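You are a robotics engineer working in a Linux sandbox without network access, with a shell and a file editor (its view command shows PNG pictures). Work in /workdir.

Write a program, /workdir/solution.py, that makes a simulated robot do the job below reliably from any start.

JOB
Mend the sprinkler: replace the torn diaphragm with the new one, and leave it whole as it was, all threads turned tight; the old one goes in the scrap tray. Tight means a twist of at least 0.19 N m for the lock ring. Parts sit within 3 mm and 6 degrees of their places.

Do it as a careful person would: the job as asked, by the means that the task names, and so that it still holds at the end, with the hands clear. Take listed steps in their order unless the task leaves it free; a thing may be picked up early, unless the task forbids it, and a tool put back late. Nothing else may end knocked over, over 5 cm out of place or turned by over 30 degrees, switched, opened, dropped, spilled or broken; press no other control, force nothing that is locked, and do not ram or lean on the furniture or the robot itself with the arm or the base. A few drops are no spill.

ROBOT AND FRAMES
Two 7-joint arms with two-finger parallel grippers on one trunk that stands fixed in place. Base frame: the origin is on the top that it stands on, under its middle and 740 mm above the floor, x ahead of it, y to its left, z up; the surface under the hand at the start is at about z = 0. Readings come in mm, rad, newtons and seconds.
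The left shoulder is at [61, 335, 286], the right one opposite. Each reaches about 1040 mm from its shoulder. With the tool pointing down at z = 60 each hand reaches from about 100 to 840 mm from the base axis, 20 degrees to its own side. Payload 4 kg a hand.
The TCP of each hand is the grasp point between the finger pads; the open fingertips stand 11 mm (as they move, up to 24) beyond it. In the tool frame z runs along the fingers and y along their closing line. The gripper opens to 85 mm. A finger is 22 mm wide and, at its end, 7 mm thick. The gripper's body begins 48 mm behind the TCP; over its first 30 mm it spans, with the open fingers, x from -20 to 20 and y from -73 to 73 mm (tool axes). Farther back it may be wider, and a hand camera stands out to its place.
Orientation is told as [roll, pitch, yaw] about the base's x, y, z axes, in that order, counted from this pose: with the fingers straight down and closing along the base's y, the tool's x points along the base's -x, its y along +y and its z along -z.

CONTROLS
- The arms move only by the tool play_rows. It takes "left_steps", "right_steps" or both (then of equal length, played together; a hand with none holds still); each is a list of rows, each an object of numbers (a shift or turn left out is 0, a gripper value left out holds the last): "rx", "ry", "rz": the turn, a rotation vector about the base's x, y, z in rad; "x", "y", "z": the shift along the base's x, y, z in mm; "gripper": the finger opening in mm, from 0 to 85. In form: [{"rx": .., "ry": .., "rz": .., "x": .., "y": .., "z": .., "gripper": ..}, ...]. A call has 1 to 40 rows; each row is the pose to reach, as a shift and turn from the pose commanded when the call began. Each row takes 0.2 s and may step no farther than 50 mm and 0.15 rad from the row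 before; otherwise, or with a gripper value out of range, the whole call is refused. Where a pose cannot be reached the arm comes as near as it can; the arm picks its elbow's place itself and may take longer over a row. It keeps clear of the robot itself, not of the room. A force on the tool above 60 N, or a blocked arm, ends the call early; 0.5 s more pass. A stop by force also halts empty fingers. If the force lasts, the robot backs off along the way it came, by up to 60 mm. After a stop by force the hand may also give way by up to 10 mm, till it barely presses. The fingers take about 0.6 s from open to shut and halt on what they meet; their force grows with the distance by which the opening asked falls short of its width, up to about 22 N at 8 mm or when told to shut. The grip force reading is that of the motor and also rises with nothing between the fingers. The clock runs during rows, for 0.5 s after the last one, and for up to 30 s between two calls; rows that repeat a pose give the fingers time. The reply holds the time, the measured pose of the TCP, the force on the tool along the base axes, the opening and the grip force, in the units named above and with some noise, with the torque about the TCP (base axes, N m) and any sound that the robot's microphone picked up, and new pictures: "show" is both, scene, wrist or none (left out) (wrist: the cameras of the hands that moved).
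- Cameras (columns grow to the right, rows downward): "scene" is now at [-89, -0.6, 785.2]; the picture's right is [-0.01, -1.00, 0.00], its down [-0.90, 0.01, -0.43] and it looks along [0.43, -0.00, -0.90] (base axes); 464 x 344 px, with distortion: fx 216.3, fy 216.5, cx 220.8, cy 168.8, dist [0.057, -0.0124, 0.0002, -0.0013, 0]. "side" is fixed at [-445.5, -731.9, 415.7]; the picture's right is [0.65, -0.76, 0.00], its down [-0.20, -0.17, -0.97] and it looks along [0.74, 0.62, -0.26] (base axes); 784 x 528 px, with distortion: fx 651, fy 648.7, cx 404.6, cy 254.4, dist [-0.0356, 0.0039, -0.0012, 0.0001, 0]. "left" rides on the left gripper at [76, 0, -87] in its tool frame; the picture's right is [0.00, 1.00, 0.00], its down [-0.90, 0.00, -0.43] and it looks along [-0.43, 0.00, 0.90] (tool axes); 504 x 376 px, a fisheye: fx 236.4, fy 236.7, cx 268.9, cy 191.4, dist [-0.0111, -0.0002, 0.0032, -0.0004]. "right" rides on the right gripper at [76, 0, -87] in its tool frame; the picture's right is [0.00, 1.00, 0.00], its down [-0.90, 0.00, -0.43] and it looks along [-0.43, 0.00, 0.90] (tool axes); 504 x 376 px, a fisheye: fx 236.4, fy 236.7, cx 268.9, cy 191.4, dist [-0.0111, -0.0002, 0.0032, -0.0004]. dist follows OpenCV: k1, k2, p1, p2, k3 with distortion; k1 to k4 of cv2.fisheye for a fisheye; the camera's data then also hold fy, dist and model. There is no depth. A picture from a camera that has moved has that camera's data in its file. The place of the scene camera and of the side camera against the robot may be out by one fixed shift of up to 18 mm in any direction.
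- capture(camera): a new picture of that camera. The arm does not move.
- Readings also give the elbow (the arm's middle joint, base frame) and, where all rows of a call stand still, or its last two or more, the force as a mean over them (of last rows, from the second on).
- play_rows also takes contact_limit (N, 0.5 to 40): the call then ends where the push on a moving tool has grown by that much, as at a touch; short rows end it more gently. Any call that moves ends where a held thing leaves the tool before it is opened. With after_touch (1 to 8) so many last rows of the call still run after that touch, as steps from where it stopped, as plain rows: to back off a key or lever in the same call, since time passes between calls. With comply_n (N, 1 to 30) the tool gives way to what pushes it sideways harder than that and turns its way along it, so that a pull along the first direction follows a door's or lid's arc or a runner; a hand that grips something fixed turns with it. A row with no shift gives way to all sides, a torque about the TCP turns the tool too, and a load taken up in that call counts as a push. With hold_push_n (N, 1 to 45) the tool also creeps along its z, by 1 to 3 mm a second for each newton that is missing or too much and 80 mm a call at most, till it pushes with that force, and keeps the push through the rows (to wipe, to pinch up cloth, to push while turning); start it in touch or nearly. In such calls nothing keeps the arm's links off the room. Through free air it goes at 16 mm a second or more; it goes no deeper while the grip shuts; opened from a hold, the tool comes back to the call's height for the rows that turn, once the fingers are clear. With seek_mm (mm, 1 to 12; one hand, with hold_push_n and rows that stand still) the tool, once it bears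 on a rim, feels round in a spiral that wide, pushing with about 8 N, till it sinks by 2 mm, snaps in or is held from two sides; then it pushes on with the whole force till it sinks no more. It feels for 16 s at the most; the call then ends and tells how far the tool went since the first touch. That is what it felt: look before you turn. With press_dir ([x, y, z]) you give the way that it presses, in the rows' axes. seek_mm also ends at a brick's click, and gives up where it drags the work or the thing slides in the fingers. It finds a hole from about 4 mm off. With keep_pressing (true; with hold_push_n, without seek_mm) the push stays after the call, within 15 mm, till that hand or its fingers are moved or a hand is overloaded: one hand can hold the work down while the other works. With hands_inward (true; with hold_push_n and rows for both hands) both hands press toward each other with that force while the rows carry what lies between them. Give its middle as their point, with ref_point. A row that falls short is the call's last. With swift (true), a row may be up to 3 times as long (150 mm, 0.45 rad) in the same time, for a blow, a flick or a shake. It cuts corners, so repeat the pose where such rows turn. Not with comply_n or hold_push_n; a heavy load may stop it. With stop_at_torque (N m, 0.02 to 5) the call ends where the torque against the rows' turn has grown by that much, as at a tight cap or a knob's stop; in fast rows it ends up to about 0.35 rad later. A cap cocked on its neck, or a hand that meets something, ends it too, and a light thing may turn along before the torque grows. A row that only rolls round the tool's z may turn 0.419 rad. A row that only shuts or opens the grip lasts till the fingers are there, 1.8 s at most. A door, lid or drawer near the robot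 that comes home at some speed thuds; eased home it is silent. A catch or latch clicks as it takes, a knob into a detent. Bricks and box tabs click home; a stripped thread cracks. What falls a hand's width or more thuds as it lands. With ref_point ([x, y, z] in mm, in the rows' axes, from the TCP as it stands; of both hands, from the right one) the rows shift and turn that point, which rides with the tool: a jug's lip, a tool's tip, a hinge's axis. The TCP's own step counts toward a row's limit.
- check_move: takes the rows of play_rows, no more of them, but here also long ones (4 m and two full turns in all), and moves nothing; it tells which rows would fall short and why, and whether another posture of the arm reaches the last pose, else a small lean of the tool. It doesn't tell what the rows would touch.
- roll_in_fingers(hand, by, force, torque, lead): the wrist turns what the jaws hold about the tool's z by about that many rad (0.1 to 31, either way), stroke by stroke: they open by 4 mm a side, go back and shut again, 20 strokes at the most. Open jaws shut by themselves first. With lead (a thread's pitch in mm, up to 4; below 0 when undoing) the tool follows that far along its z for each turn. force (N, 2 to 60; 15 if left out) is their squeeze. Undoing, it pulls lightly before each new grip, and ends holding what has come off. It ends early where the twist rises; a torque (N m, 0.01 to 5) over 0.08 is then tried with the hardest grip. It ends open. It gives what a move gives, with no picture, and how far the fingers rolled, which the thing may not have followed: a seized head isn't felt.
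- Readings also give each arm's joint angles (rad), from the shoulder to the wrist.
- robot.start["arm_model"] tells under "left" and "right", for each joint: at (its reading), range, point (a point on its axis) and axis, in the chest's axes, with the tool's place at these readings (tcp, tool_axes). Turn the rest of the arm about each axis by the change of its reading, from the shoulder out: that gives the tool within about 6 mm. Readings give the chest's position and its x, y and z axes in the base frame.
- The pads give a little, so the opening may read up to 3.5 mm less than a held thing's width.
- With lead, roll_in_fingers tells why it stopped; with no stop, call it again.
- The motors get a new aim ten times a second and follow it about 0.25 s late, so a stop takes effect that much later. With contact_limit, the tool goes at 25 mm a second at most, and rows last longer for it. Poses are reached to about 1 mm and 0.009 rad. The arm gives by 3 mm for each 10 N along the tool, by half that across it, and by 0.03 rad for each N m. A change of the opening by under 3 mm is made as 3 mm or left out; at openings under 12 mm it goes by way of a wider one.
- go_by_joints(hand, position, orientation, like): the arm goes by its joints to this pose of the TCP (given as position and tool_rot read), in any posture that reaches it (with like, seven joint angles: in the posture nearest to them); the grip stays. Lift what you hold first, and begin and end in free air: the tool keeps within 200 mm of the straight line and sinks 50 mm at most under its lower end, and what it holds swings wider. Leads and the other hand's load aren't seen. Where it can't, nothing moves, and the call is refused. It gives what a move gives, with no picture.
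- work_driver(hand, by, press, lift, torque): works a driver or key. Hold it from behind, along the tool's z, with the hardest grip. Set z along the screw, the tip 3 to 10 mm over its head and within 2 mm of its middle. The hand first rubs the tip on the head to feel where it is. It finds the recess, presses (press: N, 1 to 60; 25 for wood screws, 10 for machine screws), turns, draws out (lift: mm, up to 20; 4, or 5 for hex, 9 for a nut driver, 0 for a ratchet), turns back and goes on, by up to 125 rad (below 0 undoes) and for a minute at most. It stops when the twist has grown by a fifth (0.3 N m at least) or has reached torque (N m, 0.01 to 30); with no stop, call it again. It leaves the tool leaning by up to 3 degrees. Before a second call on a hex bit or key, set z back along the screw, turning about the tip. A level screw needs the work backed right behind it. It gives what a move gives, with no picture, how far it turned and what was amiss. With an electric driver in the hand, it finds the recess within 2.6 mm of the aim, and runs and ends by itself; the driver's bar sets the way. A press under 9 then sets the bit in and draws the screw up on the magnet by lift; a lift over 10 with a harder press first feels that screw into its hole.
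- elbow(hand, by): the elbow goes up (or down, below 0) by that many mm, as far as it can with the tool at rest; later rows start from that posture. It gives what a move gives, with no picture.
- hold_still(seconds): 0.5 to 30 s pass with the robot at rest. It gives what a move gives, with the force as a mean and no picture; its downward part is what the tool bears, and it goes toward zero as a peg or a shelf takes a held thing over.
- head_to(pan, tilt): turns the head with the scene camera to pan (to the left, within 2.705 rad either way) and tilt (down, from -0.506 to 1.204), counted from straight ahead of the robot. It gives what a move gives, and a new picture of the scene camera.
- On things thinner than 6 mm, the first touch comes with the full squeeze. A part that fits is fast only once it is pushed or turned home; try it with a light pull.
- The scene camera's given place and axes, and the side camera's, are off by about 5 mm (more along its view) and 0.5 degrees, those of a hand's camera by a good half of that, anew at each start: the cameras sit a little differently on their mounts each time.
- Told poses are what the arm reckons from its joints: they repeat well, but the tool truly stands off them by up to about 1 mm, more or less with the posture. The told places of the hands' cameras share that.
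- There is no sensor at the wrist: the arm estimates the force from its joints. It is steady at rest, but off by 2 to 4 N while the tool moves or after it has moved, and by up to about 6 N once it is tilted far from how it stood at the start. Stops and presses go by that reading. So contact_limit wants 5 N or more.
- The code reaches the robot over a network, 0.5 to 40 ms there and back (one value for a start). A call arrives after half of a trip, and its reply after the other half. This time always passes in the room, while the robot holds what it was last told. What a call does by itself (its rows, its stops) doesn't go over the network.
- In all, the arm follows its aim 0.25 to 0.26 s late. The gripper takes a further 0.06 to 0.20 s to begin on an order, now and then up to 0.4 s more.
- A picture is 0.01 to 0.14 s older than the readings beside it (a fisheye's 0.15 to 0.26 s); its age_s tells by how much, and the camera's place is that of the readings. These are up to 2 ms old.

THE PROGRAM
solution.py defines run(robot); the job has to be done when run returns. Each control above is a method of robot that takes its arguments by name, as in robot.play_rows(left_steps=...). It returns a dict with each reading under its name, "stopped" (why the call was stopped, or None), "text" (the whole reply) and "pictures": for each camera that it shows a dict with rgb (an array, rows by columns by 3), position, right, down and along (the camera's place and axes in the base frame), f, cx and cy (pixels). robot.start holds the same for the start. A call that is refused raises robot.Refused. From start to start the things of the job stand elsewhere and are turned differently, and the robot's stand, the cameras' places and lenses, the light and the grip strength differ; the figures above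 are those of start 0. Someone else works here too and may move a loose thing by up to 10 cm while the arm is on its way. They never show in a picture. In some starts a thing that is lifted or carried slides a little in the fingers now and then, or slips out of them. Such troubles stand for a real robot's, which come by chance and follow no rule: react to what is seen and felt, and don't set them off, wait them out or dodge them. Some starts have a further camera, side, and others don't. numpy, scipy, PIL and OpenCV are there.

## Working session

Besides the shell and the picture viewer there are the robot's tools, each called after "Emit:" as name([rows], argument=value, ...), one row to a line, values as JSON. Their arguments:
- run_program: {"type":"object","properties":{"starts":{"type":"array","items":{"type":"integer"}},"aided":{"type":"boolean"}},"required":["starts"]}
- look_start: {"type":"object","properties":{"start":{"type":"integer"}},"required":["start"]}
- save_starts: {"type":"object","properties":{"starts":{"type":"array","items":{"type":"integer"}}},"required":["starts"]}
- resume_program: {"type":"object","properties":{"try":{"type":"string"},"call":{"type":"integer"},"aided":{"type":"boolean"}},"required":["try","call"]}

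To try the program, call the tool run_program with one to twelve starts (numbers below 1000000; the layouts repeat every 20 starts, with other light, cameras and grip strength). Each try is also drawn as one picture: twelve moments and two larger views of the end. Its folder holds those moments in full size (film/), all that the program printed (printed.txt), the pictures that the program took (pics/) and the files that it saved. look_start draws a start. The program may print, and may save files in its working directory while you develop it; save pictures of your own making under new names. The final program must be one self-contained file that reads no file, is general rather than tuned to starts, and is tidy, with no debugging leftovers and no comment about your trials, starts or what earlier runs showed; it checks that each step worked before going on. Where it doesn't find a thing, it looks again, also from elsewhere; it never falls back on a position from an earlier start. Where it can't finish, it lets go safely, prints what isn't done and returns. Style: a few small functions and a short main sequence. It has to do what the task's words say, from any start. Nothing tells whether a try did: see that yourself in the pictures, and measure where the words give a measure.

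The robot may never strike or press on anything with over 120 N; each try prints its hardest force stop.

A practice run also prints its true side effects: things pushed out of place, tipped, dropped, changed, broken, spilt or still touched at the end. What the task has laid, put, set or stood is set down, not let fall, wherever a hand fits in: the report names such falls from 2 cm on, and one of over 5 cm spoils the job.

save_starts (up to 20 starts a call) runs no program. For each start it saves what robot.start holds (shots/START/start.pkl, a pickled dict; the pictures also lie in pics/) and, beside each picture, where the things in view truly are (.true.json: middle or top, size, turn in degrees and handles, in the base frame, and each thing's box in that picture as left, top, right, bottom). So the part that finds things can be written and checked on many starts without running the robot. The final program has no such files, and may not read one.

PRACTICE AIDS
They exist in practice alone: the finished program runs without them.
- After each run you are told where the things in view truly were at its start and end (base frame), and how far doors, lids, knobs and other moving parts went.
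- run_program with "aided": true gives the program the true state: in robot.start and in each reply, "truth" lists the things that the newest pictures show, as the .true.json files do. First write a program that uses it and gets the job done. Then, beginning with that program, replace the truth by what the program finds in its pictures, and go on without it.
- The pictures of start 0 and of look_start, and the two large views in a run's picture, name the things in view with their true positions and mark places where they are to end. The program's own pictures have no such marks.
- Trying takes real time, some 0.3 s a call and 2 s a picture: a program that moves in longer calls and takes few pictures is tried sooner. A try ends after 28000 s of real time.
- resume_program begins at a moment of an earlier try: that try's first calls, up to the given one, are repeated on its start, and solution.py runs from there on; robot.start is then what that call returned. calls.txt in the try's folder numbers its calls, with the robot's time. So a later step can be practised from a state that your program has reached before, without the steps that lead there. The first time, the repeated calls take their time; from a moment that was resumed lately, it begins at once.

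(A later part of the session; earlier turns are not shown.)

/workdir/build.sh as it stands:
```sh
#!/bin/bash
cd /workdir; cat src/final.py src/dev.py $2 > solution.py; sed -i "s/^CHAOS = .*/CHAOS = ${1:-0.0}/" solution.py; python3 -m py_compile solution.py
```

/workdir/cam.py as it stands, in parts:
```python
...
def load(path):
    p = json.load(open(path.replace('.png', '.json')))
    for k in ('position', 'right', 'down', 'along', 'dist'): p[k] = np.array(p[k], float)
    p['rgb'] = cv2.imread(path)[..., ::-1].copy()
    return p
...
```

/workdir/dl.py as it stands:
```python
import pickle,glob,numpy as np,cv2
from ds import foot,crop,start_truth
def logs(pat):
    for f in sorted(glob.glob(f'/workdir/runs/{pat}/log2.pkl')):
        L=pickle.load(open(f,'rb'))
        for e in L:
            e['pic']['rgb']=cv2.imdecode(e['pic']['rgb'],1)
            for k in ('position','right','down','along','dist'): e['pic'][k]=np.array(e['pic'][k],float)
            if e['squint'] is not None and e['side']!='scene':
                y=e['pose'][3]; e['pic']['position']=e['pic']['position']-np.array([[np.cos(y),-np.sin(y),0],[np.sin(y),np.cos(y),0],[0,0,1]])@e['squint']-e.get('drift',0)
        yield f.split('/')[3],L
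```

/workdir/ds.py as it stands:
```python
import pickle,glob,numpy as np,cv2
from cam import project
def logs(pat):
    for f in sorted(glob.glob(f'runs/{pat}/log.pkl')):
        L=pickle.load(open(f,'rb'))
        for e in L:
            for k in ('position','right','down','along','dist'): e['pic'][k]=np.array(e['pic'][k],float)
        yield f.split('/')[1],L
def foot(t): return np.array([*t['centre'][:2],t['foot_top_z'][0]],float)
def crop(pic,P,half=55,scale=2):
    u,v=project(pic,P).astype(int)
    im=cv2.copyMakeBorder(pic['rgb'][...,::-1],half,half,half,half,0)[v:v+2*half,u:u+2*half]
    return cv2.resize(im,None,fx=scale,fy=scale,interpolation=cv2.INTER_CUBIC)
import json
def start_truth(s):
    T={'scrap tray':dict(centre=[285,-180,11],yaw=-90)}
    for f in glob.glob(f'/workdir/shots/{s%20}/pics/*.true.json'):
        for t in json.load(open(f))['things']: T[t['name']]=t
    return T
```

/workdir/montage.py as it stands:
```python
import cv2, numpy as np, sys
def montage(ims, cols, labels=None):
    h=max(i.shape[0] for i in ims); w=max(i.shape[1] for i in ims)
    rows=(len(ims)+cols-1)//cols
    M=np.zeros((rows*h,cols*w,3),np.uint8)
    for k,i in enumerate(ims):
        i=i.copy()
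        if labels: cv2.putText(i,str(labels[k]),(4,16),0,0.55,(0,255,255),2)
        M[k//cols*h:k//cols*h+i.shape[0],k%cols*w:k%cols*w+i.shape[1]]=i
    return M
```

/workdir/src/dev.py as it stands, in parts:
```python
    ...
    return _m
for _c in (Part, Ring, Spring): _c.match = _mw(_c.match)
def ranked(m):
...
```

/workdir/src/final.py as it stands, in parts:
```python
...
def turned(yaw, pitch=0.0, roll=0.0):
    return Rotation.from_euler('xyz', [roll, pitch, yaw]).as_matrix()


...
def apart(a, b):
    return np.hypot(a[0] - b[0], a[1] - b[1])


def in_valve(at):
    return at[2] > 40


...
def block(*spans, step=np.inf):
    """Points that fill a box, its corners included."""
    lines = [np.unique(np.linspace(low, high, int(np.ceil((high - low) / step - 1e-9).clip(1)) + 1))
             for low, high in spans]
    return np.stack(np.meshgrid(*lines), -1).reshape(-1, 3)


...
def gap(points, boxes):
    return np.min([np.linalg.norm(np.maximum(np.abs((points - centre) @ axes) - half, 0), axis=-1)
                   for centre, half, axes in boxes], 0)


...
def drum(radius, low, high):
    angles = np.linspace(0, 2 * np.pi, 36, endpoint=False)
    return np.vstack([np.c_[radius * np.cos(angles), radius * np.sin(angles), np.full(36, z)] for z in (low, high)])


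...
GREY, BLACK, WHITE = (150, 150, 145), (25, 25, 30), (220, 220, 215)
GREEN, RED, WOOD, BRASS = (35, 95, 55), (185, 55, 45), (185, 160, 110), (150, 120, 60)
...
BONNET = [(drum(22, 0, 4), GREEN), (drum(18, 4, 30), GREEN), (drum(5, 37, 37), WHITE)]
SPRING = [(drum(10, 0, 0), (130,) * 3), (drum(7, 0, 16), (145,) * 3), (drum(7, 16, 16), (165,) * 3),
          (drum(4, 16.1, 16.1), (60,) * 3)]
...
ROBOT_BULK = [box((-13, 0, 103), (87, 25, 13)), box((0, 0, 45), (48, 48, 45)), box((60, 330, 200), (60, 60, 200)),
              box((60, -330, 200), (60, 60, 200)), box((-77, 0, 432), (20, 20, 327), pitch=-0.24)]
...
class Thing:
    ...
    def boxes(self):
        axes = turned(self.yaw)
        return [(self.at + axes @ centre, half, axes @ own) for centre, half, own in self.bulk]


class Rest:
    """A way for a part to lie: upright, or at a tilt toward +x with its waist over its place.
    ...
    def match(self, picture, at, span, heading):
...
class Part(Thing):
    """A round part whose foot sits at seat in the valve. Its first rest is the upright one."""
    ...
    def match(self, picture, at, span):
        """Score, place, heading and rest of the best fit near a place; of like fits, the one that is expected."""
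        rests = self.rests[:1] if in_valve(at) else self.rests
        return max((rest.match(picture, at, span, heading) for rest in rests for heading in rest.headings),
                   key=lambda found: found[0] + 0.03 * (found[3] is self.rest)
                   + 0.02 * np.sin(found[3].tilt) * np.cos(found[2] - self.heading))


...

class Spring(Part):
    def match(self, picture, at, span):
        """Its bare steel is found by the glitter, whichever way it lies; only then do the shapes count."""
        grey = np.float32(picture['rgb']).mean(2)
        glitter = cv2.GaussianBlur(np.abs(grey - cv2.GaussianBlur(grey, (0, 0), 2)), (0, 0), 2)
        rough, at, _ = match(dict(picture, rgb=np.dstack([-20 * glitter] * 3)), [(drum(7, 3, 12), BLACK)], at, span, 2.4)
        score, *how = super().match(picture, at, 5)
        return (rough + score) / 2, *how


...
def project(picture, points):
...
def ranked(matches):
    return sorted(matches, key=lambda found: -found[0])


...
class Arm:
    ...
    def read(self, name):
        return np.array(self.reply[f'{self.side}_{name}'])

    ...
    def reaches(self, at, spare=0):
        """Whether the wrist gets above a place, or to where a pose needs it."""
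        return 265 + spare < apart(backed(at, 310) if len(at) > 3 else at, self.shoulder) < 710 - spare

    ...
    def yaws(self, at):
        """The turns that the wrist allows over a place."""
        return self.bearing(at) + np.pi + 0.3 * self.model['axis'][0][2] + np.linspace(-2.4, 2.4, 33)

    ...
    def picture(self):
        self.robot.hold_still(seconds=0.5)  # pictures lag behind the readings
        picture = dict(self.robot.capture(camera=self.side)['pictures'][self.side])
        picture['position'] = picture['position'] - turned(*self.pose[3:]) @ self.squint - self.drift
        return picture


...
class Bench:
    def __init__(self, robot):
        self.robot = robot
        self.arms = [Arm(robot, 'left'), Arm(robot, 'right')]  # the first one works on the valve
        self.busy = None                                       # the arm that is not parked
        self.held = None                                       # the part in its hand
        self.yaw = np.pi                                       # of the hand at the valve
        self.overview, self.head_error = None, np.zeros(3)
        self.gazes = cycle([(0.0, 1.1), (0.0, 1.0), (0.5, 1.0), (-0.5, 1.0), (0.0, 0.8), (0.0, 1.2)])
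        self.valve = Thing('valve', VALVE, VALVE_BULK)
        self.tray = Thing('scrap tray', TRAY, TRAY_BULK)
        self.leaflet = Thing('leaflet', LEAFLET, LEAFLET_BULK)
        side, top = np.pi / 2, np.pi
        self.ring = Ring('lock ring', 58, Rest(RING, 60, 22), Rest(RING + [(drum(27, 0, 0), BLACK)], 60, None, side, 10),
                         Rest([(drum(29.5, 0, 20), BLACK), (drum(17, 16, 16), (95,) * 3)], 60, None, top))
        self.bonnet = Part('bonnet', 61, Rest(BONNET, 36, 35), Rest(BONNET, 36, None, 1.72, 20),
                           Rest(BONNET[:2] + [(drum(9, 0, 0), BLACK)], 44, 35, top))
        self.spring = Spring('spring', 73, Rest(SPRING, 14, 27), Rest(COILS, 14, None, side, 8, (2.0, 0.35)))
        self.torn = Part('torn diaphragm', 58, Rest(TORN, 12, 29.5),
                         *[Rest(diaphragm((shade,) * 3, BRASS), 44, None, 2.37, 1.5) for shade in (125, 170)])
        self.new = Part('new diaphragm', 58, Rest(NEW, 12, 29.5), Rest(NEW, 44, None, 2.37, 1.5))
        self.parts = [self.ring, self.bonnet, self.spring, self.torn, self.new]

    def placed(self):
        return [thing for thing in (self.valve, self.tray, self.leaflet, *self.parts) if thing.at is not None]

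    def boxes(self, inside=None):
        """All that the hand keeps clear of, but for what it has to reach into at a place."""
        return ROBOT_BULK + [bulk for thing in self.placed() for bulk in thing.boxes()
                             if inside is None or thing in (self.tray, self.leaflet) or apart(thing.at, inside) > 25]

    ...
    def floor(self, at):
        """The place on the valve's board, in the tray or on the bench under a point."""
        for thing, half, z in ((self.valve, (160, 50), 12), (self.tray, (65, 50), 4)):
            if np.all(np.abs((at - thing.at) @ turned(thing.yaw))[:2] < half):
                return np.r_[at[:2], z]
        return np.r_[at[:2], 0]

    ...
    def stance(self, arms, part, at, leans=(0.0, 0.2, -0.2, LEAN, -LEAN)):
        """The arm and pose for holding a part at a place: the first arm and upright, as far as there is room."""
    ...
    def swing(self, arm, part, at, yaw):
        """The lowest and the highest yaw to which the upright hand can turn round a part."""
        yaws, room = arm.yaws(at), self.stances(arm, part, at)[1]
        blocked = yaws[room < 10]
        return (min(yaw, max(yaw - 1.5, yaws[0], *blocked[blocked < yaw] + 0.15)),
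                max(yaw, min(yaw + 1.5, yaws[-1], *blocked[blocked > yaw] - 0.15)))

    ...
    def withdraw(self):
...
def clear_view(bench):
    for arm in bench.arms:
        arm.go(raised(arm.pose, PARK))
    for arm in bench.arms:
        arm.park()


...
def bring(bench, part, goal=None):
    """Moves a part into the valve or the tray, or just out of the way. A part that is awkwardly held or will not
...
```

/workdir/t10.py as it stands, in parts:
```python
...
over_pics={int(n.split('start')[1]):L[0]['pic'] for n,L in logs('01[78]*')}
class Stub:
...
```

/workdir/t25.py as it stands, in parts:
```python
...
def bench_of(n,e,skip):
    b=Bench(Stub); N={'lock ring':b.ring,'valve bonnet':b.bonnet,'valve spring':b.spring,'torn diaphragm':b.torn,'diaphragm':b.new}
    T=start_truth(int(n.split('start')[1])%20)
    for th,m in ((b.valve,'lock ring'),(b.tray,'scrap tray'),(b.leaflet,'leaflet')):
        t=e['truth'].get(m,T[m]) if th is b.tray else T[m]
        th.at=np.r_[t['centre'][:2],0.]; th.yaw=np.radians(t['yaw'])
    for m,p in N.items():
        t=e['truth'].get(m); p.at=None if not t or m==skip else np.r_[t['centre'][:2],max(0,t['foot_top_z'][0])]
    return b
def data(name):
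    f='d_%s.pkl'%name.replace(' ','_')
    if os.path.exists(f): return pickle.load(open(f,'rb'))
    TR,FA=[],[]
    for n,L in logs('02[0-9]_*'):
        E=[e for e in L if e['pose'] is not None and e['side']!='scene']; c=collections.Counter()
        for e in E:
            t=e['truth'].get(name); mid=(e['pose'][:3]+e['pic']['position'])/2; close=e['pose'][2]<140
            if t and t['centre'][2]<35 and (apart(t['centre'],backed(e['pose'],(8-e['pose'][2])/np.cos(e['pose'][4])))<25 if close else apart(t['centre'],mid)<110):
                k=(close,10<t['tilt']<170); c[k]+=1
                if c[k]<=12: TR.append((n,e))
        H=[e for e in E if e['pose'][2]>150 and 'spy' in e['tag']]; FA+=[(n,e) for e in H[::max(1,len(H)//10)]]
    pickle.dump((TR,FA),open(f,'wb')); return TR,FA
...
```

```bash
cd /workdir; cat t10.py; python3 - <<'E'
from ds import *
for s in range(20):
    T=start_truth(s); v=T['lock ring']; c=np.array(v['centre'][:2]); y=np.radians(v['yaw']); R=np.array([[np.cos(y),-np.sin(y)],[np.sin(y),np.cos(y)]])
    f=lambda n:((np.array(T[n]['centre'][:2])-c)@R).round().astype(int).tolist()+[round((T[n]['yaw']-v['yaw']+180)%360-180)] if n in T else None
    print(s,c,v['yaw'],'tray',f('scrap tray'),'leaf',f('leaflet'),'dia',f('diaphragm'))
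E
```

```text
# offline planning check with a stub robot
import pickle,sys,time,numpy as np
from ds import start_truth, logs
exec(open('src/final.py').read())
np.set_printoptions(precision=1,suppress=True,linewidth=200)
over_pics={int(n.split('start')[1]):L[0]['pic'] for n,L in logs('01[78]*')}
class Stub:
    class Refused(Exception): pass
def fake_follow(self,pose):
    self.pose=np.array(pose,float); self.reply=dict(self.reply); self.reply[self.side+'_position']=pose[:3]; return False
def mv(self,pose,step=45,**o):
    if 'contact_limit' in o and o['contact_limit']==6: pose=backed(pose,6)
    return fake_follow(self,pose)
Arm.move=mv; Arm.go_by_joints=lambda s,p: fake_follow(s,p)
def gr(s,o): s.reply=dict(s.reply); s.reply[s.side+'_width']=o
Arm.grip=gr; Arm.clasp=lambda s,w=None: gr(s,w or s.read('width'))
sight=lambda bench,arm,part,pose: part.at
tray_floor=lambda b,arm,part: b.tray.at+[0,0,4]
_route=Bench.route
def rt(s,arm,g):
    r=_route(s,arm,g)
    if len(r)>1: out.append('via%s'%r[0][[0,1,3]])
    return r
Bench.route=rt
_lower=lower
def lower(b,arm,part,at,lean=0.):
    if at[2]<2: out.append('%s:%s%s%s'%(arm.side[0],part.name[:3],at[:2].astype(int).tolist(),' lean%.2f'%lean if lean else ''))
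    return _lower(b,arm,part,at,lean)
import os
def tipmap(b):
    arm=b.arms[0]; keep=b.new.at; b.new.at=None
    for lean in (0.95,-0.75):
        out.append('\n   %.2f:'%lean+' '.join('%d'%(b.stances(arm,b.new,at,lean)[1]>8).sum() for at in islice(b.spots(b.new,[arm]),12)))
    b.new.at=keep
for st in map(int,sys.argv[1:] or range(20)):
    r=Stub(); r.start=pickle.load(open(f'shots/{st}/start.pkl','rb')); T=start_truth(st); b=Bench(r); out=[]; t0=time.time()
    for th,n in ((b.valve,'lock ring'),(b.tray,'scrap tray'),(b.leaflet,'leaflet'),(b.new,'diaphragm')):
        th.at=np.r_[T[n]['centre'][:2],0.]; th.yaw=np.radians(T[n]['yaw']) if th is not b.new else 0
    b.overview=over_pics.get(st) or dict(over_pics[0],rgb=np.zeros((344,464,3),np.uint8))
    try:
        clear_view(b)
        b.arms.sort(key=lambda arm: [not arm.reaches(thing.at) for thing in b.placed() if thing is not b.leaflet])
        arm,seat=b.arms[0],b.seat(b.ring); b.yaw=arm.yaws(seat).mean(); b.yaw=b.stance([arm],b.ring,seat,[0.])[1][3]
        out.append('%s %s'%(arm.side,np.array(b.swing(arm,b.ring,seat,b.yaw))-b.yaw))
        for p in b.parts[:-1]: p.at=b.seat(p)
        for a in ((b.ring,),(b.bonnet,),(b.spring,),(b.torn,b.tray),(b.new,b.valve),(b.spring,b.valve),(b.bonnet,b.valve),(b.ring,b.valve)):
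            bring(b,*a)
            if a[0] is b.torn and os.environ.get('TIP'): tipmap(b); break
        b.withdraw()
    except Unfinished as e: out.append('FAIL %s'%e)
    print(st,*out,'%.0fs'%(time.time()-t0))
0 [160.  20.] -90.0 tray [200, 125, 0] leaf [-122, 239, -11] dia [225, -34, 143]
1 [260. 120.] -90.0 tray [200, 125, 0] leaf [-96, 344, 3] dia [253, -89, 4]
2 [160.  20.] -90.0 tray [200, 125, 0] leaf [-40, 293, 0] dia [214, -115, 14]
3 [420.  40.] 180.0 tray [200, 125, 0] leaf [-118, 277, -8] dia [190, -87, -34]
4 [260. 120.] -90.0 tray [239, 82, 16] leaf [79, 310, 6] dia [142, -150, 129]
5 [310.  70.] -90.0 tray [200, 125, 0] leaf [-89, 318, 3] dia [151, -110, -11]
6 [160. 120.] -90.0 tray [200, 125, 0] leaf [-137, 285, -4] dia [205, -5, 12]
7 [160.  70.] -90.0 tray [227, 85, -178] leaf [24, 317, -11] dia [220, -52, 114]
8 [260.  70.] -90.0 tray [200, 125, 0] leaf [-56, 334, -5] dia [88, 115, -168]
9 [310.  70.] -90.0 tray [200, 125, 0] leaf [-112, 269, -13] dia [149, -180, 69]
10 [260.  70.] -90.0 tray [200, 125, 0] leaf [-134, 314, 3] dia [201, -60, -81]
11 [160. 120.] -90.0 tray [224, 91, 171] leaf [-52, 321, 9] dia [318, -66, 153]
12 [210.  20.] -90.0 tray [200, 125, 0] leaf [-101, 239, -6] dia [43, -114, -74]
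13 [210.  70.] -90.0 tray [266, 75, 176] leaf [-15, 324, 4] dia [30, 95, -11]
14 [260. 120.] -90.0 tray [200, 125, 0] leaf [23, 337, 5] dia [-27, 142, 135]
15 [260. 120.] -90.0 tray [200, 125, 0] leaf [-96, 278, 3] dia [243, -102, 166]
16 [110.  20.] -90.0 tray [200, 125, 0] leaf [39, 319, 4] dia [190, -71, 10]
17 [210. 170.] -90.0 tray [200, 125, 0] leaf [-82, 318, -6] dia [-55, 101, 137]
18 [110. -30.] -90.0 tray [200, 125, 0] leaf [-116, 210, -4] dia [178, -115, -19]
19 [210.  70.] -90.0 tray [200, 125, 0] leaf [-118, 231, 17] dia [219, -76, -61]
```

```bash
cd /workdir; python3 - <<'E'
s=open('t10.py').read()
head=s[:s.index("for st in map(int")]
body='''
REL=[]
for s in range(20):
    T=start_truth(s); v=T['lock ring']; c=np.r_[v['centre'][:2],0.]; y=np.radians(v['yaw'])
    REL.append({n:((np.r_[T[n]['centre'][:2],0.]-c)@turned(y),np.radians(T[n]['yaw'])-y) for n in('scrap tray','leaflet','diaphragm')})
def layout(seed):
    rng=np.random.default_rng(seed)
    while True:
        r=Stub(); r.start=pickle.load(open(f'shots/{rng.integers(20)}/start.pkl','rb')); b=Bench(r)
        if rng.random()<.8: b.valve.at,b.valve.yaw=np.array([rng.choice([110,160,210,260,310,360]),rng.choice([-30,20,70,120,170]),0.]),-np.pi/2
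        else: b.valve.at,b.valve.yaw=np.array([rng.choice([370,420,470]),rng.choice([-10,40,90,140]),0.]),np.pi
        for th,n,j in ((b.tray,'scrap tray',0),(b.leaflet,'leaflet',20),(b.new,'diaphragm',40)):
            p,y=REL[rng.integers(20)][n]; th.at=b.valve.at+turned(b.valve.yaw)@(p+np.r_[rng.uniform(-j,j,2),0]); th.yaw=b.valve.yaw+y if th is not b.new else 0
        ring=drum(22,5,5)+b.new.at; tr=block((-65,65),(-50,50),(10,10),step=10)@turned(b.tray.yaw).T+b.tray.at
        if gap(ring,b.valve.boxes()+b.tray.boxes()+b.leaflet.boxes()+ROBOT_BULK).min()>12 and b.floor(b.new.at)[2]==0 and gap(tr,b.leaflet.boxes()).min()>10 and b.new.at[0]>20 and apart(b.new.at,(0,0))>95: return b
if __name__=='__main__':
  for st in range(int(sys.argv[1]),int(sys.argv[2])):
    b=layout(st); out=[]; t0=time.time(); desc=' '.join('%s'%t.at[:2].astype(int) for t in (b.valve,b.tray,b.leaflet,b.new))
    b.overview=dict(over_pics[0],rgb=np.zeros((344,464,3),np.uint8))
    try:
        clear_view(b)
        b.arms.sort(key=lambda arm: [not arm.reaches(thing.at) for thing in b.placed() if thing is not b.leaflet])
        arm,seat=b.arms[0],b.seat(b.ring); b.yaw=arm.yaws(seat).mean(); b.yaw=b.stance([arm],b.ring,seat,[0.])[1][3]
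        sw=np.array(b.swing(arm,b.ring,seat,b.yaw)); desc+=' %s %.1f'%(arm.side,sw[1]-sw[0])
        for p in b.parts[:-1]: p.at=b.seat(p)
        for a in ((b.ring,),(b.bonnet,),(b.spring,),(b.torn,b.tray),(b.new,b.valve),(b.spring,b.valve),(b.bonnet,b.valve),(b.ring,b.valve)):
            bring(b,*a)
        b.withdraw(); print(st,'ok',desc,'NARROW' if sw[1]-sw[0]<.5 else '',flush=True)
    except Unfinished as e: print(st,'FAIL',desc,e,*[o for o in out if 'via' not in o],flush=True)
'''
open('t30.py','w').write(head+body)
E
(OMP_NUM_THREADS=1 python3 t30.py 0 70 > o30a.txt 2>&1 &) ; OMP_NUM_THREADS=1 timeout 560 python3 t30.py 70 140 > o30b.txt 2>&1; sleep 15; cat o30a.txt o30b.txt | grep -c " ok"; cat o30a.txt o30b.txt | grep -E "FAIL|NARROW|Error" | cut -c1-220
```

```text
136
49 FAIL [360 -30] [ 445 -257] [630 126] [ 257 -371] left 3.0 no room for a hand at the new diaphragm l:loc[220, -20] l:bon[240, -120] l:spr[460, 0]
72 FAIL [360 -30] [ 435 -296] [653   0] [ 267 -370] right 3.0 no room for a hand at the new diaphragm r:loc[220, -20] r:bon[480, -40] r:spr[480, 60]
100 FAIL [360 -30] [ 485 -230] [586  74] [ 269 -363] left 3.0 no room for a hand at the new diaphragm l:loc[220, -20] l:bon[240, -120] l:spr[260, -220]
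101 FAIL [310 -30] [ 435 -230] [641 -48] [ 231 -360] left 3.0 no room for a hand at the new diaphragm l:loc[180, -40] l:bon[440, -20] l:spr[420, 60]
```

```bash
cd /workdir; sed -i "s/logs('02\[0-9\]_\*')/logs('0[23][0-9]_*')/" t25.py; sed -i "s/if t and t\['centre'\]\[2\]<35 and/if t and 0<t['centre'][2]<35 and/" t25.py; rm -f d_valve_bonnet.pkl d_lock_ring.pkl d_diaphragm.pkl d_torn_diaphragm.pkl d_valve_spring.pkl; cat > t31.py <<'E'
import t25
from t25 import *
def heading_of(t):
    return None
b=Bench(Stub); part=b.bonnet; part.rest=None
def blank(pic,a,c,k):
    red,green,blue=cv2.GaussianBlur(np.float32(pic['rgb']),(0,0),.8).transpose(2,0,1)
    m=cv2.morphologyEx(np.uint8((green>a*red+c)&(green>blue)),cv2.MORPH_CLOSE,cv2.getStructuringElement(cv2.MORPH_ELLIPSE,(k,k)))
    return dict(pic,rgb=np.where(m[...,None],pic['rgb'],np.uint8(GREY)))
TR,FA=data('valve bonnet'); print(len(TR),len(FA))
for prm in (None,(1.3,8,15),(1.3,8,25),(1.5,5,25)):
    C=collections.defaultdict(list)
    for n,e in TR:
        t=e['truth']['valve bonnet']; bb=bench_of(n,e,'valve bonnet'); at=bb.floor(np.r_[t['centre'][:2],0.]); k=0 if t['tilt']<45 else 1 if t['tilt']<150 else 2
        if k==0 and len(C['close' if e['pose'][2]<140 else 'far',0])>25: continue
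        r=part.match(blank(e['pic'],*prm) if prm else e['pic'],at+[5,-5,0],15)
        C['close' if e['pose'][2]<140 else 'far',k].append((r[0],part.rests.index(r[3])!=k,apart(r[1],at)))
    print(prm)
    for k in sorted(C): v=np.array(C[k]); print('  ',k,len(v),'wrong',int(v[:,1].sum()),'score',np.percentile(v[:,0],[0,10,50]),'pos',np.percentile(v[:,2],[50,90,100]))
E
timeout 570 python3 t31.py
```

```text
220 234
None
   ('close', 0) 26 wrong 0 score [0.79 0.81 0.84] pos [0.76 1.64 2.89]
   ('close', 1) 32 wrong 0 score [0.27 0.43 0.52] pos [ 3.07  9.35 10.92]
   ('close', 2) 8 wrong 0 score [0.69 0.7  0.77] pos [4.14 4.85 5.26]
   ('far', 0) 26 wrong 0 score [0.77 0.78 0.82] pos [1.95 5.64 6.12]
   ('far', 1) 28 wrong 0 score [0.25 0.33 0.5 ] pos [ 2.77  5.98 11.87]
   ('far', 2) 6 wrong 0 score [0.7  0.71 0.75] pos [3.35 4.17 4.67]
(1.3, 8, 15)
   ('close', 0) 26 wrong 0 score [0.6  0.63 0.76] pos [0.73 1.76 2.48]
   ('close', 1) 32 wrong 0 score [0.47 0.62 0.7 ] pos [ 3.36  9.37 10.12]
   ('close', 2) 8 wrong 0 score [0.6  0.64 0.76] pos [4.55 5.16 5.33]
   ('far', 0) 26 wrong 1 score [0.49 0.63 0.74] pos [2.15 5.88 6.14]
   ('far', 1) 28 wrong 0 score [0.53 0.64 0.73] pos [3.14 6.39 8.65]
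   ('far', 2) 6 wrong 0 score [0.83 0.83 0.84] pos [3.81 4.29 4.7 ]
(1.3, 8, 25)
   ('close', 0) 26 wrong 0 score [0.67 0.72 0.82] pos [0.81 1.76 2.94]
   ('close', 1) 32 wrong 0 score [0.47 0.63 0.7 ] pos [ 3.36  9.36 10.13]
   ('close', 2) 8 wrong 0 score [0.75 0.75 0.82] pos [4.49 5.16 5.33]
   ('far', 0) 26 wrong 0 score [0.59 0.63 0.74] pos [2.02 5.88 6.14]
   ('far', 1) 28 wrong 0 score [0.53 0.64 0.73] pos [3.21 6.36 8.62]
   ('far', 2) 6 wrong 0 score [0.83 0.83 0.84] pos [3.81 4.29 4.7 ]
(1.5, 5, 25)
   ('close', 0) 26 wrong 1 score [0.47 0.68 0.8 ] pos [0.78 2.24 5.6 ]
   ('close', 1) 32 wrong 0 score [0.43 0.58 0.69] pos [ 3.96  9.54 11.95]
   ('close', 2) 8 wrong 0 score [0.73 0.73 0.79] pos [4.35 5.15 5.39]
   ('far', 0) 26 wrong 2 score [0.43 0.58 0.68] pos [2.24 6.06 8.65]
   ('far', 1) 28 wrong 0 score [0.52 0.55 0.7 ] pos [3.41 6.5  8.75]
   ('far', 2) 6 wrong 0 score [0.79 0.79 0.8 ] pos [3.56 4.28 4.74]
```

```bash
cd /workdir; cat > t32.py <<'E'
import t25
from t25 import *
from montage import montage
b=Bench(Stub); part=b.bonnet; part.rest=None
def blank(pic,a=1.3,c=8,k=25):
    red,green,blue=cv2.GaussianBlur(np.float32(pic['rgb']),(0,0),.8).transpose(2,0,1)
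    m=cv2.morphologyEx(np.uint8((green>a*red+c)&(green>blue)),cv2.MORPH_CLOSE,cv2.getStructuringElement(cv2.MORPH_ELLIPSE,(k,k)))
    return dict(pic,rgb=np.where(m[...,None],pic['rgb'],np.uint8(GREY)))
TR,FA=data('valve bonnet'); P=[]
for n,e in TR:
    t=e['truth']['valve bonnet']
    if not(45<t['tilt']<150 and e['pose'][2]<140): continue
    at=np.r_[t['centre'][:2],0.]; pic=blank(e['pic']); s,p,h,rest=part.match(pic,at+[5,-5,0],15)
    im=dict(e['pic'],rgb=e['pic']['rgb'].copy())
    for pts,_ in rest.solids:
        u,v=project(im,pts@turned(h).T+p); cv2.polylines(im['rgb'],[cv2.convexHull(np.int32(np.c_[u,v].round()))],True,(255,255,0),1)
    c=cv2.resize(crop(im,np.array(t['centre'],float),55,2),(200,200)); cv2.putText(c,'%s %.2f e%.0f h%d'%(n[-2:],s,apart(p,at),np.degrees(h)),(2,14),0,.5,(0,0,255),2); cv2.putText(c,'y%d l%.1f'%(t['yaw'],e['pose'][4]),(2,194),0,.5,(0,0,255),2); P.append(c)
cv2.imwrite('v/a.png',montage(P,8))
E
python3 t32.py
```

```text
(no output)
```

View /workdir/v/a.png

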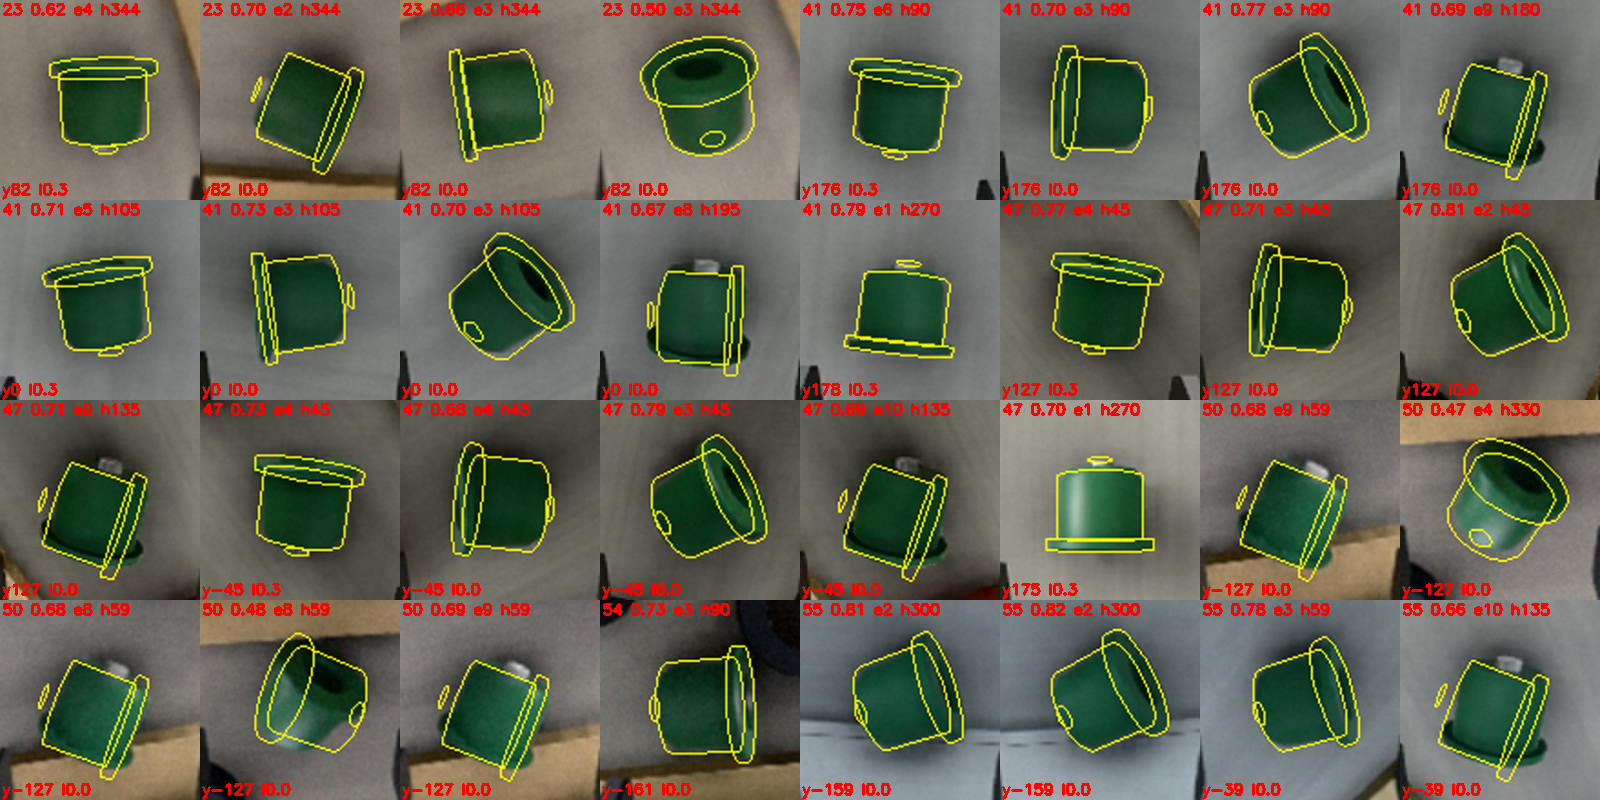

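```bash
cd /workdir; cat > t33.py <<'E'
exec(open('t32.py').read().split("TR,FA=")[0])
TR,FA=data('valve bonnet'); P=[]
E=[(n,e) for n,e in TR if 45<e['truth']['valve bonnet']['tilt']<150 and e['pose'][2]<140]
print(E[7][1]['truth']['valve bonnet'])
for i,h in ((7,90),(11,105),(16,45),(22,330),(31,59)):
    n,e=E[i]; t=e['truth']['valve bonnet']; at=np.r_[t['centre'][:2],0.]; pic=blank(e['pic']); rest=part.rests[1]
    sc=[rest.match(pic,at,15,np.radians(x))[0] for x in range(0,360,15)]; print(np.array(sc))
    s,p,h,rest=rest.match(pic,at,15,np.radians(h))
    im=dict(e['pic'],rgb=e['pic']['rgb'].copy())
    P.append(cv2.resize(crop(pic,np.array(t['centre'],float),55,2),(280,280)))
    for pts,_ in rest.solids:
        u,v=project(im,pts@turned(h).T+p); cv2.polylines(im['rgb'],[cv2.convexHull(np.int32(np.c_[u,v].round()))],True,(255,255,0),1)
    c=cv2.resize(crop(im,np.array(t['centre'],float),55,2),(280,280)); cv2.putText(c,'%s %.2f e%.0f h%d'%(n[-2:],s,apart(p,at),np.degrees(h)),(2,14),0,.5,(0,0,255),2); P.append(c)
cv2.imwrite('v/a.png',montage(P[::2]+P[1::2],5))
E
python3 t33.py
```

```text
{'name': 'valve bonnet', 'centre': [391.0, 234.0, 19.0], 'size': [44.0, 44.0, 37.0], 'yaw': 176.0, 'tilt': 99, 'foot_top_z': [-14.0, 53.0]}
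[0.64 0.45 0.25 0.18 0.25 0.47 0.63 0.48 0.29 0.22 0.26 0.52 0.68 0.57 0.29 0.21 0.23 0.39 0.37 0.38 0.29 0.27 0.34 0.52]
[0.64 0.6  0.37 0.23 0.18 0.33 0.56 0.59 0.38 0.25 0.19 0.34 0.6  0.65 0.46 0.25 0.2  0.31 0.39 0.36 0.37 0.23 0.25 0.42]
[0.17 0.25 0.41 0.6  0.48 0.28 0.22 0.25 0.53 0.7  0.59 0.34 0.19 0.21 0.36 0.35 0.35 0.29 0.19 0.31 0.51 0.7  0.49 0.25]
[0.23 0.23 0.36 0.63 0.68 0.48 0.28 0.21 0.3  0.4  0.34 0.32 0.22 0.2  0.39 0.5  0.54 0.3  0.22 0.23 0.29 0.47 0.49 0.35]
[0.21 0.2  0.35 0.59 0.62 0.38 0.26 0.22 0.38 0.64 0.64 0.46 0.25 0.22 0.3  0.4  0.37 0.36 0.22 0.25 0.43 0.65 0.59 0.35]
```

View /workdir/v/a.png

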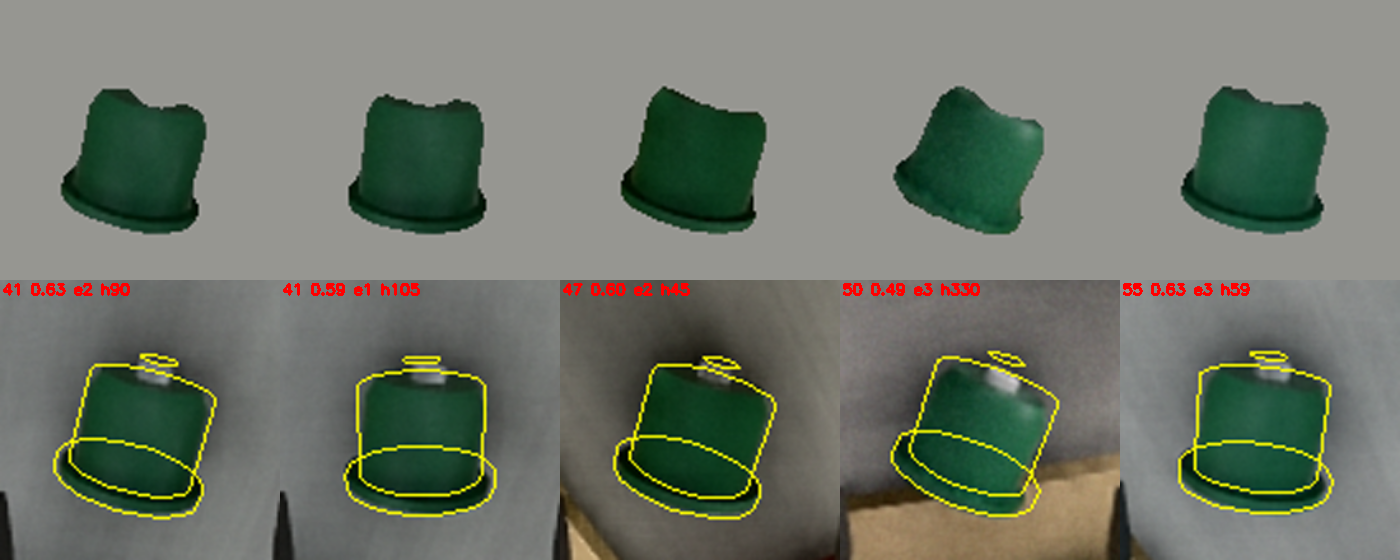

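```bash
cd /workdir; cat > t34.py <<'E'
exec(open('t32.py').read().split("TR,FA=")[0])
TR,FA=data('valve bonnet')
E=[(n,e) for n,e in TR if 45<e['truth']['valve bonnet']['tilt']<150]
H={('23',82):344,('41',176):90,('41',0):100,('41',178):270,('47',127):45,('47',-45):45,('47',175):270,('50',-127):325,('54',-161):90,('55',-159):300,('55',-39):59}
E=[(n,e,H[n[-2:],int(e['truth']['valve bonnet']['yaw'])]) for n,e in E if (n[-2:],int(e['truth']['valve bonnet']['yaw'])) in H]
B=[blank(e['pic']) for n,e,h in E]; print(len(E))
def ev(name,solids,grains=(1.2,),bl=True):
    rest=Rest(solids,36,None,1.72,20,grains); R=[]
    for (n,e,h),pic in zip(E,B):
        at=np.r_[e['truth']['valve bonnet']['centre'][:2],0.]; r=[rest.match(pic if bl else e['pic'],at,12,x) for x in rest.headings]
        good=max(x[:2] if 0 else (x[0],apart(x[1],at)) for x in r if np.cos(x[2]-np.radians(h))>.9); bad=max(x[0] for x in r if np.cos(x[2]-np.radians(h))<.75)
        R.append((good[0],good[0]-bad,good[1]))
    R=np.array(R); print(name,'score',np.percentile(R[:,0],[0,10,50]),'margin',np.percentile(R[:,1],[0,10,25,50]),'wrong',(R[:,1]<0).sum(),'pos',np.percentile(R[:,2],[50,90]),flush=True)
def bon(h1=25,r=14,top=30,screw=(30,36),col=WHITE,hole=0,rb=18):
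    return [(drum(22,0,4),GREEN),(np.vstack([drum(rb,4,h1),drum(r,top,top)]),GREEN),(drum(5,*screw),col)]+[(drum(hole,-.1,-.1),BLACK)]*(hole>0)
if __name__=='__main__':
  ev('old',BONNET); ev('old plain',BONNET,bl=False)
  for kw in (dict(),dict(h1=27,r=12),dict(h1=26,r=10,top=29,screw=(29,34)),dict(col=GREY),dict(hole=8),dict(rb=17.3)):
    ev(kw,bon(**kw))
  ev('plain',bon(),bl=False)
E
timeout 570 python3 t34.py
```

```text
59
old score [0.48 0.57 0.72] margin [-0.19 -0.05  0.04  0.12] wrong 9 pos [2.95 4.26]
old plain score [0.22 0.31 0.53] margin [-0.17 -0.04  0.04  0.11] wrong 10 pos [2.57 4.82]
{} score [0.58 0.65 0.73] margin [-0.07  0.03  0.08  0.13] wrong 3 pos [3.61 5.14]
{'h1': 27, 'r': 12} score [0.55 0.64 0.7 ] margin [-0.06  0.01  0.07  0.1 ] wrong 3 pos [3.61 5.43]
{'h1': 26, 'r': 10, 'top': 29, 'screw': (29, 34)} score [0.49 0.59 0.64] margin [-0.05 -0.02  0.04  0.08] wrong 9 pos [4.2  6.01]
{'col': (150, 150, 145)} score [0.58 0.67 0.76] margin [-0.03  0.06  0.1   0.16] wrong 3 pos [3.49 4.9 ]
{'hole': 8} score [0.57 0.65 0.73] margin [-0.07  0.03  0.09  0.13] wrong 3 pos [3.59 5.05]
{'rb': 17.3} score [0.62 0.67 0.75] margin [-0.02  0.06  0.11  0.15] wrong 1 pos [3.65 5.2 ]
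plain score [0.23 0.39 0.54] margin [-0.08  0.01  0.07  0.1 ] wrong 6 pos [3.84 6.11]
```

```bash
cd /workdir; cat > t35.py <<'E'
import t25
from t25 import *
b=Bench(Stub)
def blank(pic,f,k):
    rgb=cv2.GaussianBlur(np.float32(pic['rgb']),(0,0),.8)
    m=cv2.morphologyEx(np.uint8(f(*rgb.transpose(2,0,1))),cv2.MORPH_CLOSE,np.ones((k,k)))
    return dict(pic,rgb=np.where(m[...,None],pic['rgb'],np.uint8(GREY)))
green=lambda r,g,b:(g>1.3*r+8)&(g>b)
dark=lambda r,g,b:(r<0.4*np.median(r[100:250,150:350]))&(g<b+8)
def ev(name,part,f,k,false=False):
    TR,FA=data(name); part.rest=None; C=collections.defaultdict(list)
    def m(pic,at,span): return ranked(part.match(p,at,span) for p in [pic]+([blank(pic,f,k)] if f else []))[0]
    for n,e in TR:
        t=e['truth'][name]; bb=bench_of(n,e,name); at=bb.floor(np.r_[t['centre'][:2],0.]); kk=0 if t['tilt']<45 else 1 if t['tilt']<150 else 2
        key='close' if e['pose'][2]<140 else 'far',kk
        if kk==0 and len(C[key])>=30 and hash((n,e['call']))%3: continue
        r=m(e['pic'],at+[5,-5,0],15)
        C[key].append((r[0],part.rests.index(r[3])!=kk,apart(r[1],at)))
    print(name,k if f else 'plain')
    for kk in sorted(C): v=np.array(C[kk]); print('  ',kk,len(v),'wrong',int(v[:,1].sum()),'score',np.percentile(v[:,0],[0,10,50]),'pos',np.percentile(v[:,2],[50,90,100]),flush=True)
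if sys.argv[1]=='a':
    NB=[(drum(22,0,4),GREEN),(np.vstack([drum(17.4,4,25),drum(14,30,30)]),GREEN),(drum(5,30,36),WHITE)]
    ev('valve bonnet',b.bonnet,None,0)
    p=Part('b',61,Rest(NB,36,35),Rest(NB,36,None,1.72,20),Rest(NB[:2]+[(drum(9,0,0),BLACK)],44,35,np.pi))
    ev('valve bonnet',p,green,21)
else:
    for nm,p in (('lock ring',b.ring),('diaphragm',b.new)):
        ev(nm,p,None,0); ev(nm,p,dark,5)
E
export OMP_NUM_THREADS=1 PYTHONHASHSEED=0; (timeout 570 python3 t35.py a > o35a.txt 2>&1 &); timeout 570 python3 t35.py b; cat o35a.txt
```

```text
lock ring plain
   ('close', 0) 59 wrong 0 score [0.5  0.66 0.79] pos [0.63 1.17 1.93]
   ('close', 1) 6 wrong 0 score [0.74 0.74 0.75] pos [0.73 1.15 1.41]
   ('close', 2) 12 wrong 2 score [0.67 0.7  0.76] pos [0.65 1.47 2.04]
   ('far', 0) 66 wrong 0 score [0.51 0.71 0.78] pos [1.93 4.03 5.23]
   ('far', 1) 5 wrong 0 score [0.71 0.72 0.75] pos [1.86 2.91 2.96]
   ('far', 2) 8 wrong 0 score [0.72 0.73 0.77] pos [1.13 1.89 2.27]
lock ring 5
   ('close', 0) 59 wrong 0 score [0.65 0.68 0.83] pos [0.67 1.22 2.96]
   ('close', 1) 6 wrong 0 score [0.74 0.74 0.75] pos [0.73 1.15 1.41]
   ('close', 2) 12 wrong 3 score [0.7  0.78 0.8 ] pos [0.94 1.58 1.59]
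   ('far', 0) 66 wrong 0 score [0.7  0.77 0.83] pos [1.97 4.2  5.65]
   ('far', 1) 5 wrong 0 score [0.71 0.72 0.75] pos [1.86 2.91 2.96]
   ('far', 2) 8 wrong 1 score [0.76 0.78 0.83] pos [1.45 1.91 2.15]
diaphragm plain
   ('close', 0) 47 wrong 0 score [0.79 0.83 0.87] pos [1.34 2.03 3.66]
   ('close', 1) 10 wrong 0 score [0.51 0.6  0.75] pos [5.3  6.05 6.27]
   ('far', 0) 47 wrong 0 score [0.8  0.84 0.87] pos [2.48 4.63 5.44]
   ('far', 1) 11 wrong 0 score [0.41 0.42 0.76] pos [5.3  6.21 9.16]
diaphragm 5
   ('close', 0) 47 wrong 0 score [0.83 0.86 0.88] pos [1.3  2.03 3.72]
   ('close', 1) 10 wrong 0 score [0.51 0.6  0.75] pos [5.3  6.12 6.27]
   ('far', 0) 47 wrong 0 score [0.8  0.85 0.88] pos [2.48 4.51 5.56]
   ('far', 1) 11 wrong 0 score [0.41 0.44 0.76] pos [5.34 6.82 9.16]
valve bonnet plain
   ('close', 0) 59 wrong 0 score [0.79 0.81 0.84] pos [0.71 1.5  2.91]
   ('close', 1) 32 wrong 0 score [0.27 0.43 0.52] pos [ 3.07  9.35 10.92]
   ('close', 2) 8 wrong 0 score [0.69 0.7  0.77] pos [4.14 4.85 5.26]
   ('far', 0) 41 wrong 0 score [0.77 0.78 0.83] pos [2.09 5.1  6.12]
   ('far', 1) 28 wrong 0 score [0.25 0.33 0.5 ] pos [ 2.77  5.98 11.87]
   ('far', 2) 6 wrong 0 score [0.7  0.71 0.75] pos [3.35 4.17 4.67]
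valve bonnet 21
   ('close', 0) 59 wrong 0 score [0.8  0.82 0.86] pos [1.99 2.78 4.27]
   ('close', 1) 32 wrong 0 score [0.59 0.66 0.74] pos [3.72 4.64 6.59]
   ('close', 2) 8 wrong 0 score [0.84 0.84 0.87] pos [4.36 4.95 5.32]
   ('far', 0) 41 wrong 0 score [0.8  0.82 0.85] pos [2.46 4.68 7.34]
   ('far', 1) 28 wrong 0 score [0.58 0.7  0.74] pos [3.73 5.76 9.22]
   ('far', 2) 6 wrong 0 score [0.85 0.86 0.88] pos [3.41 4.1  4.71]
```

```bash
cd /workdir; python3 - <<'E'
s=open('src/final.py').read()
s=s.replace("""SPRING = [(drum(10""","""LYING_BONNET = [BONNET[0], (np.vstack([drum(17.4, 4, 25), drum(14, 30, 30)]), GREEN), (drum(5, 30, 36), GREY)]
SPRING = [(drum(10""",1)
s=s.replace("""class Spring(Part):""","""class Bonnet(Part):
    def match(self, picture, at, span):
        \"\"\"Where it lies loose, it is also looked for with all that is not green blanked out.\"\"\"
        red, green, blue = cv2.GaussianBlur(np.float32(picture['rgb']), (0, 0), 0.8).transpose(2, 0, 1)
        kept = cv2.morphologyEx(np.uint8((green > 1.3 * red + 8) & (green > blue)), cv2.MORPH_CLOSE, np.ones((21, 21)))
        views = [picture, dict(picture, rgb=np.where(kept[..., None], picture['rgb'], np.uint8(GREY)))]
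        return ranked(Part.match(self, view, at, span) for view in views[:1 if in_valve(at) else 2])[0]


class Spring(Part):""",1)
s=s.replace("self.bonnet = Part('bonnet', 61, Rest(BONNET, 36, 35), Rest(BONNET, 36, None, 1.72, 20),","self.bonnet = Bonnet('bonnet', 61, Rest(BONNET, 36, 35), Rest(LYING_BONNET, 36, None, 1.72, 17),")
open('src/final.py','w').write(s)
d=open('src/dev.py').read().replace("for _c in (Part, Ring, Spring)","for _c in (Part, Ring, Spring, Bonnet)"); open('src/dev.py','w').write(d)
E
cat > t36.py <<'E'
import sys; sys.argv=['x','none']
exec(open('t35.py').read().split("if sys.argv[1]")[0])
ev('valve bonnet',b.bonnet,None,0)
E
PYTHONHASHSEED=0 timeout 500 python3 t36.py
```

```text
valve bonnet plain
   ('close', 0) 59 wrong 0 score [0.79 0.82 0.84] pos [0.71 1.52 2.91]
   ('close', 1) 32 wrong 0 score [0.57 0.71 0.77] pos [1.16 2.33 3.27]
   ('close', 2) 8 wrong 0 score [0.75 0.75 0.82] pos [4.49 5.17 5.33]
   ('far', 0) 41 wrong 0 score [0.77 0.8  0.84] pos [2.09 5.1  6.12]
   ('far', 1) 28 wrong 0 score [0.58 0.72 0.77] pos [1.54 5.21 5.97]
   ('far', 2) 6 wrong 0 score [0.83 0.83 0.84] pos [3.81 4.29 4.7 ]
```

```bash
cd /workdir; sed -i "s/Rest(BONNET\[:2\] + \[(drum(9, 0, 0), BLACK)\], 44, 35, top)/Rest(BONNET[::-1] + [(drum(9, 0, 0), BLACK)], 44, 35, top)/" src/final.py; PYTHONHASHSEED=0 timeout 500 python3 t36.py | grep ", 2)"; cat > t37.py <<'E'
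# does the look into the valve tell the top part from the others?
import t25
from t25 import *
b=Bench(Stub); C=collections.defaultdict(list); D=[]
for n,L in logs('03[0-9]_*'):
    v=np.r_[start_truth(int(n.split('start')[1]))['lock ring']['centre'][:2],0.]
    for e in L:
        if e['pose'] is None or e['side']=='scene' or apart(e['pose'],v)>10 or 'let_go' not in e['tag']: continue
        top=[nm for nm in('lock ring','valve bonnet','valve spring','diaphragm') if nm in e['truth'] and apart(e['truth'][nm]['centre'],v)<5][:1]
        D.append((n,e,v,top[0] if top else 'none'))
pickle.dump(D,open('d_valve.pkl','wb'))
for n,e,v,top in D:
    for p in (b.ring,b.bonnet,b.spring,b.new):
        s,at=p.match(e['pic'],v+[0,0,p.seat],15)[:2]; C[top,p.name].append((s,apart(at,v),s*(apart(at,v)<4)))
for k in sorted(C): v=np.array(C[k]); print(k,len(v),np.percentile(v[:,0],[0,50,100]),'off',np.percentile(v[:,1],[0,50,100]),'passing max %.2f'%v[:,2].max())
E
python3 t37.py
```

```text
   ('close', 2) 8 wrong 0 score [0.68 0.68 0.71] pos [1.39 2.32 3.57]
   ('far', 2) 6 wrong 0 score [0.72 0.72 0.74] pos [1.22 1.86 2.32]
('diaphragm', 'bonnet') 15 [0.22 0.26 0.3 ] off [10.9  12.3  13.63] passing max 0.00
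('diaphragm', 'lock ring') 15 [0.15 0.21 0.26] off [11.3  14.6  16.79] passing max 0.00
('diaphragm', 'new diaphragm') 15 [0.52 0.57 0.66] off [0.61 1.53 2.13] passing max 0.66
('diaphragm', 'spring') 15 [0.22 0.31 0.33] off [ 2.43 28.13 33.41] passing max 0.33
('lock ring', 'bonnet') 14 [0.56 0.58 0.76] off [0.27 0.74 1.33] passing max 0.76
('lock ring', 'lock ring') 14 [0.63 0.77 0.81] off [0.26 0.61 1.37] passing max 0.81
('lock ring', 'new diaphragm') 14 [0.09 0.13 0.22] off [ 7.53 17.1  19.92] passing max 0.00
('lock ring', 'spring') 14 [0.29 0.35 0.56] off [ 3.03 15.83 18.92] passing max 0.31
('valve bonnet', 'bonnet') 14 [0.56 0.63 0.76] off [0.14 0.71 1.47] passing max 0.76
('valve bonnet', 'lock ring') 14 [0.38 0.45 0.51] off [0.24 0.98 1.44] passing max 0.51
('valve bonnet', 'new diaphragm') 14 [0.18 0.23 0.27] off [14.02 16.42 17.91] passing max 0.00
('valve bonnet', 'spring') 14 [0.31 0.4  0.6 ] off [11.34 16.09 33.66] passing max 0.00
('valve spring', 'bonnet') 14 [0.21 0.29 0.36] off [ 1.95 14.18 16.19] passing max 0.35
('valve spring', 'lock ring') 14 [0.16 0.21 0.27] off [ 1.37  5.87 14.77] passing max 0.24
('valve spring', 'new diaphragm') 14 [0.21 0.26 0.38] off [0.17 1.8  3.98] passing max 0.38
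('valve spring', 'spring') 14 [0.58 0.62 0.68] off [0.13 1.15 2.36] passing max 0.68
```

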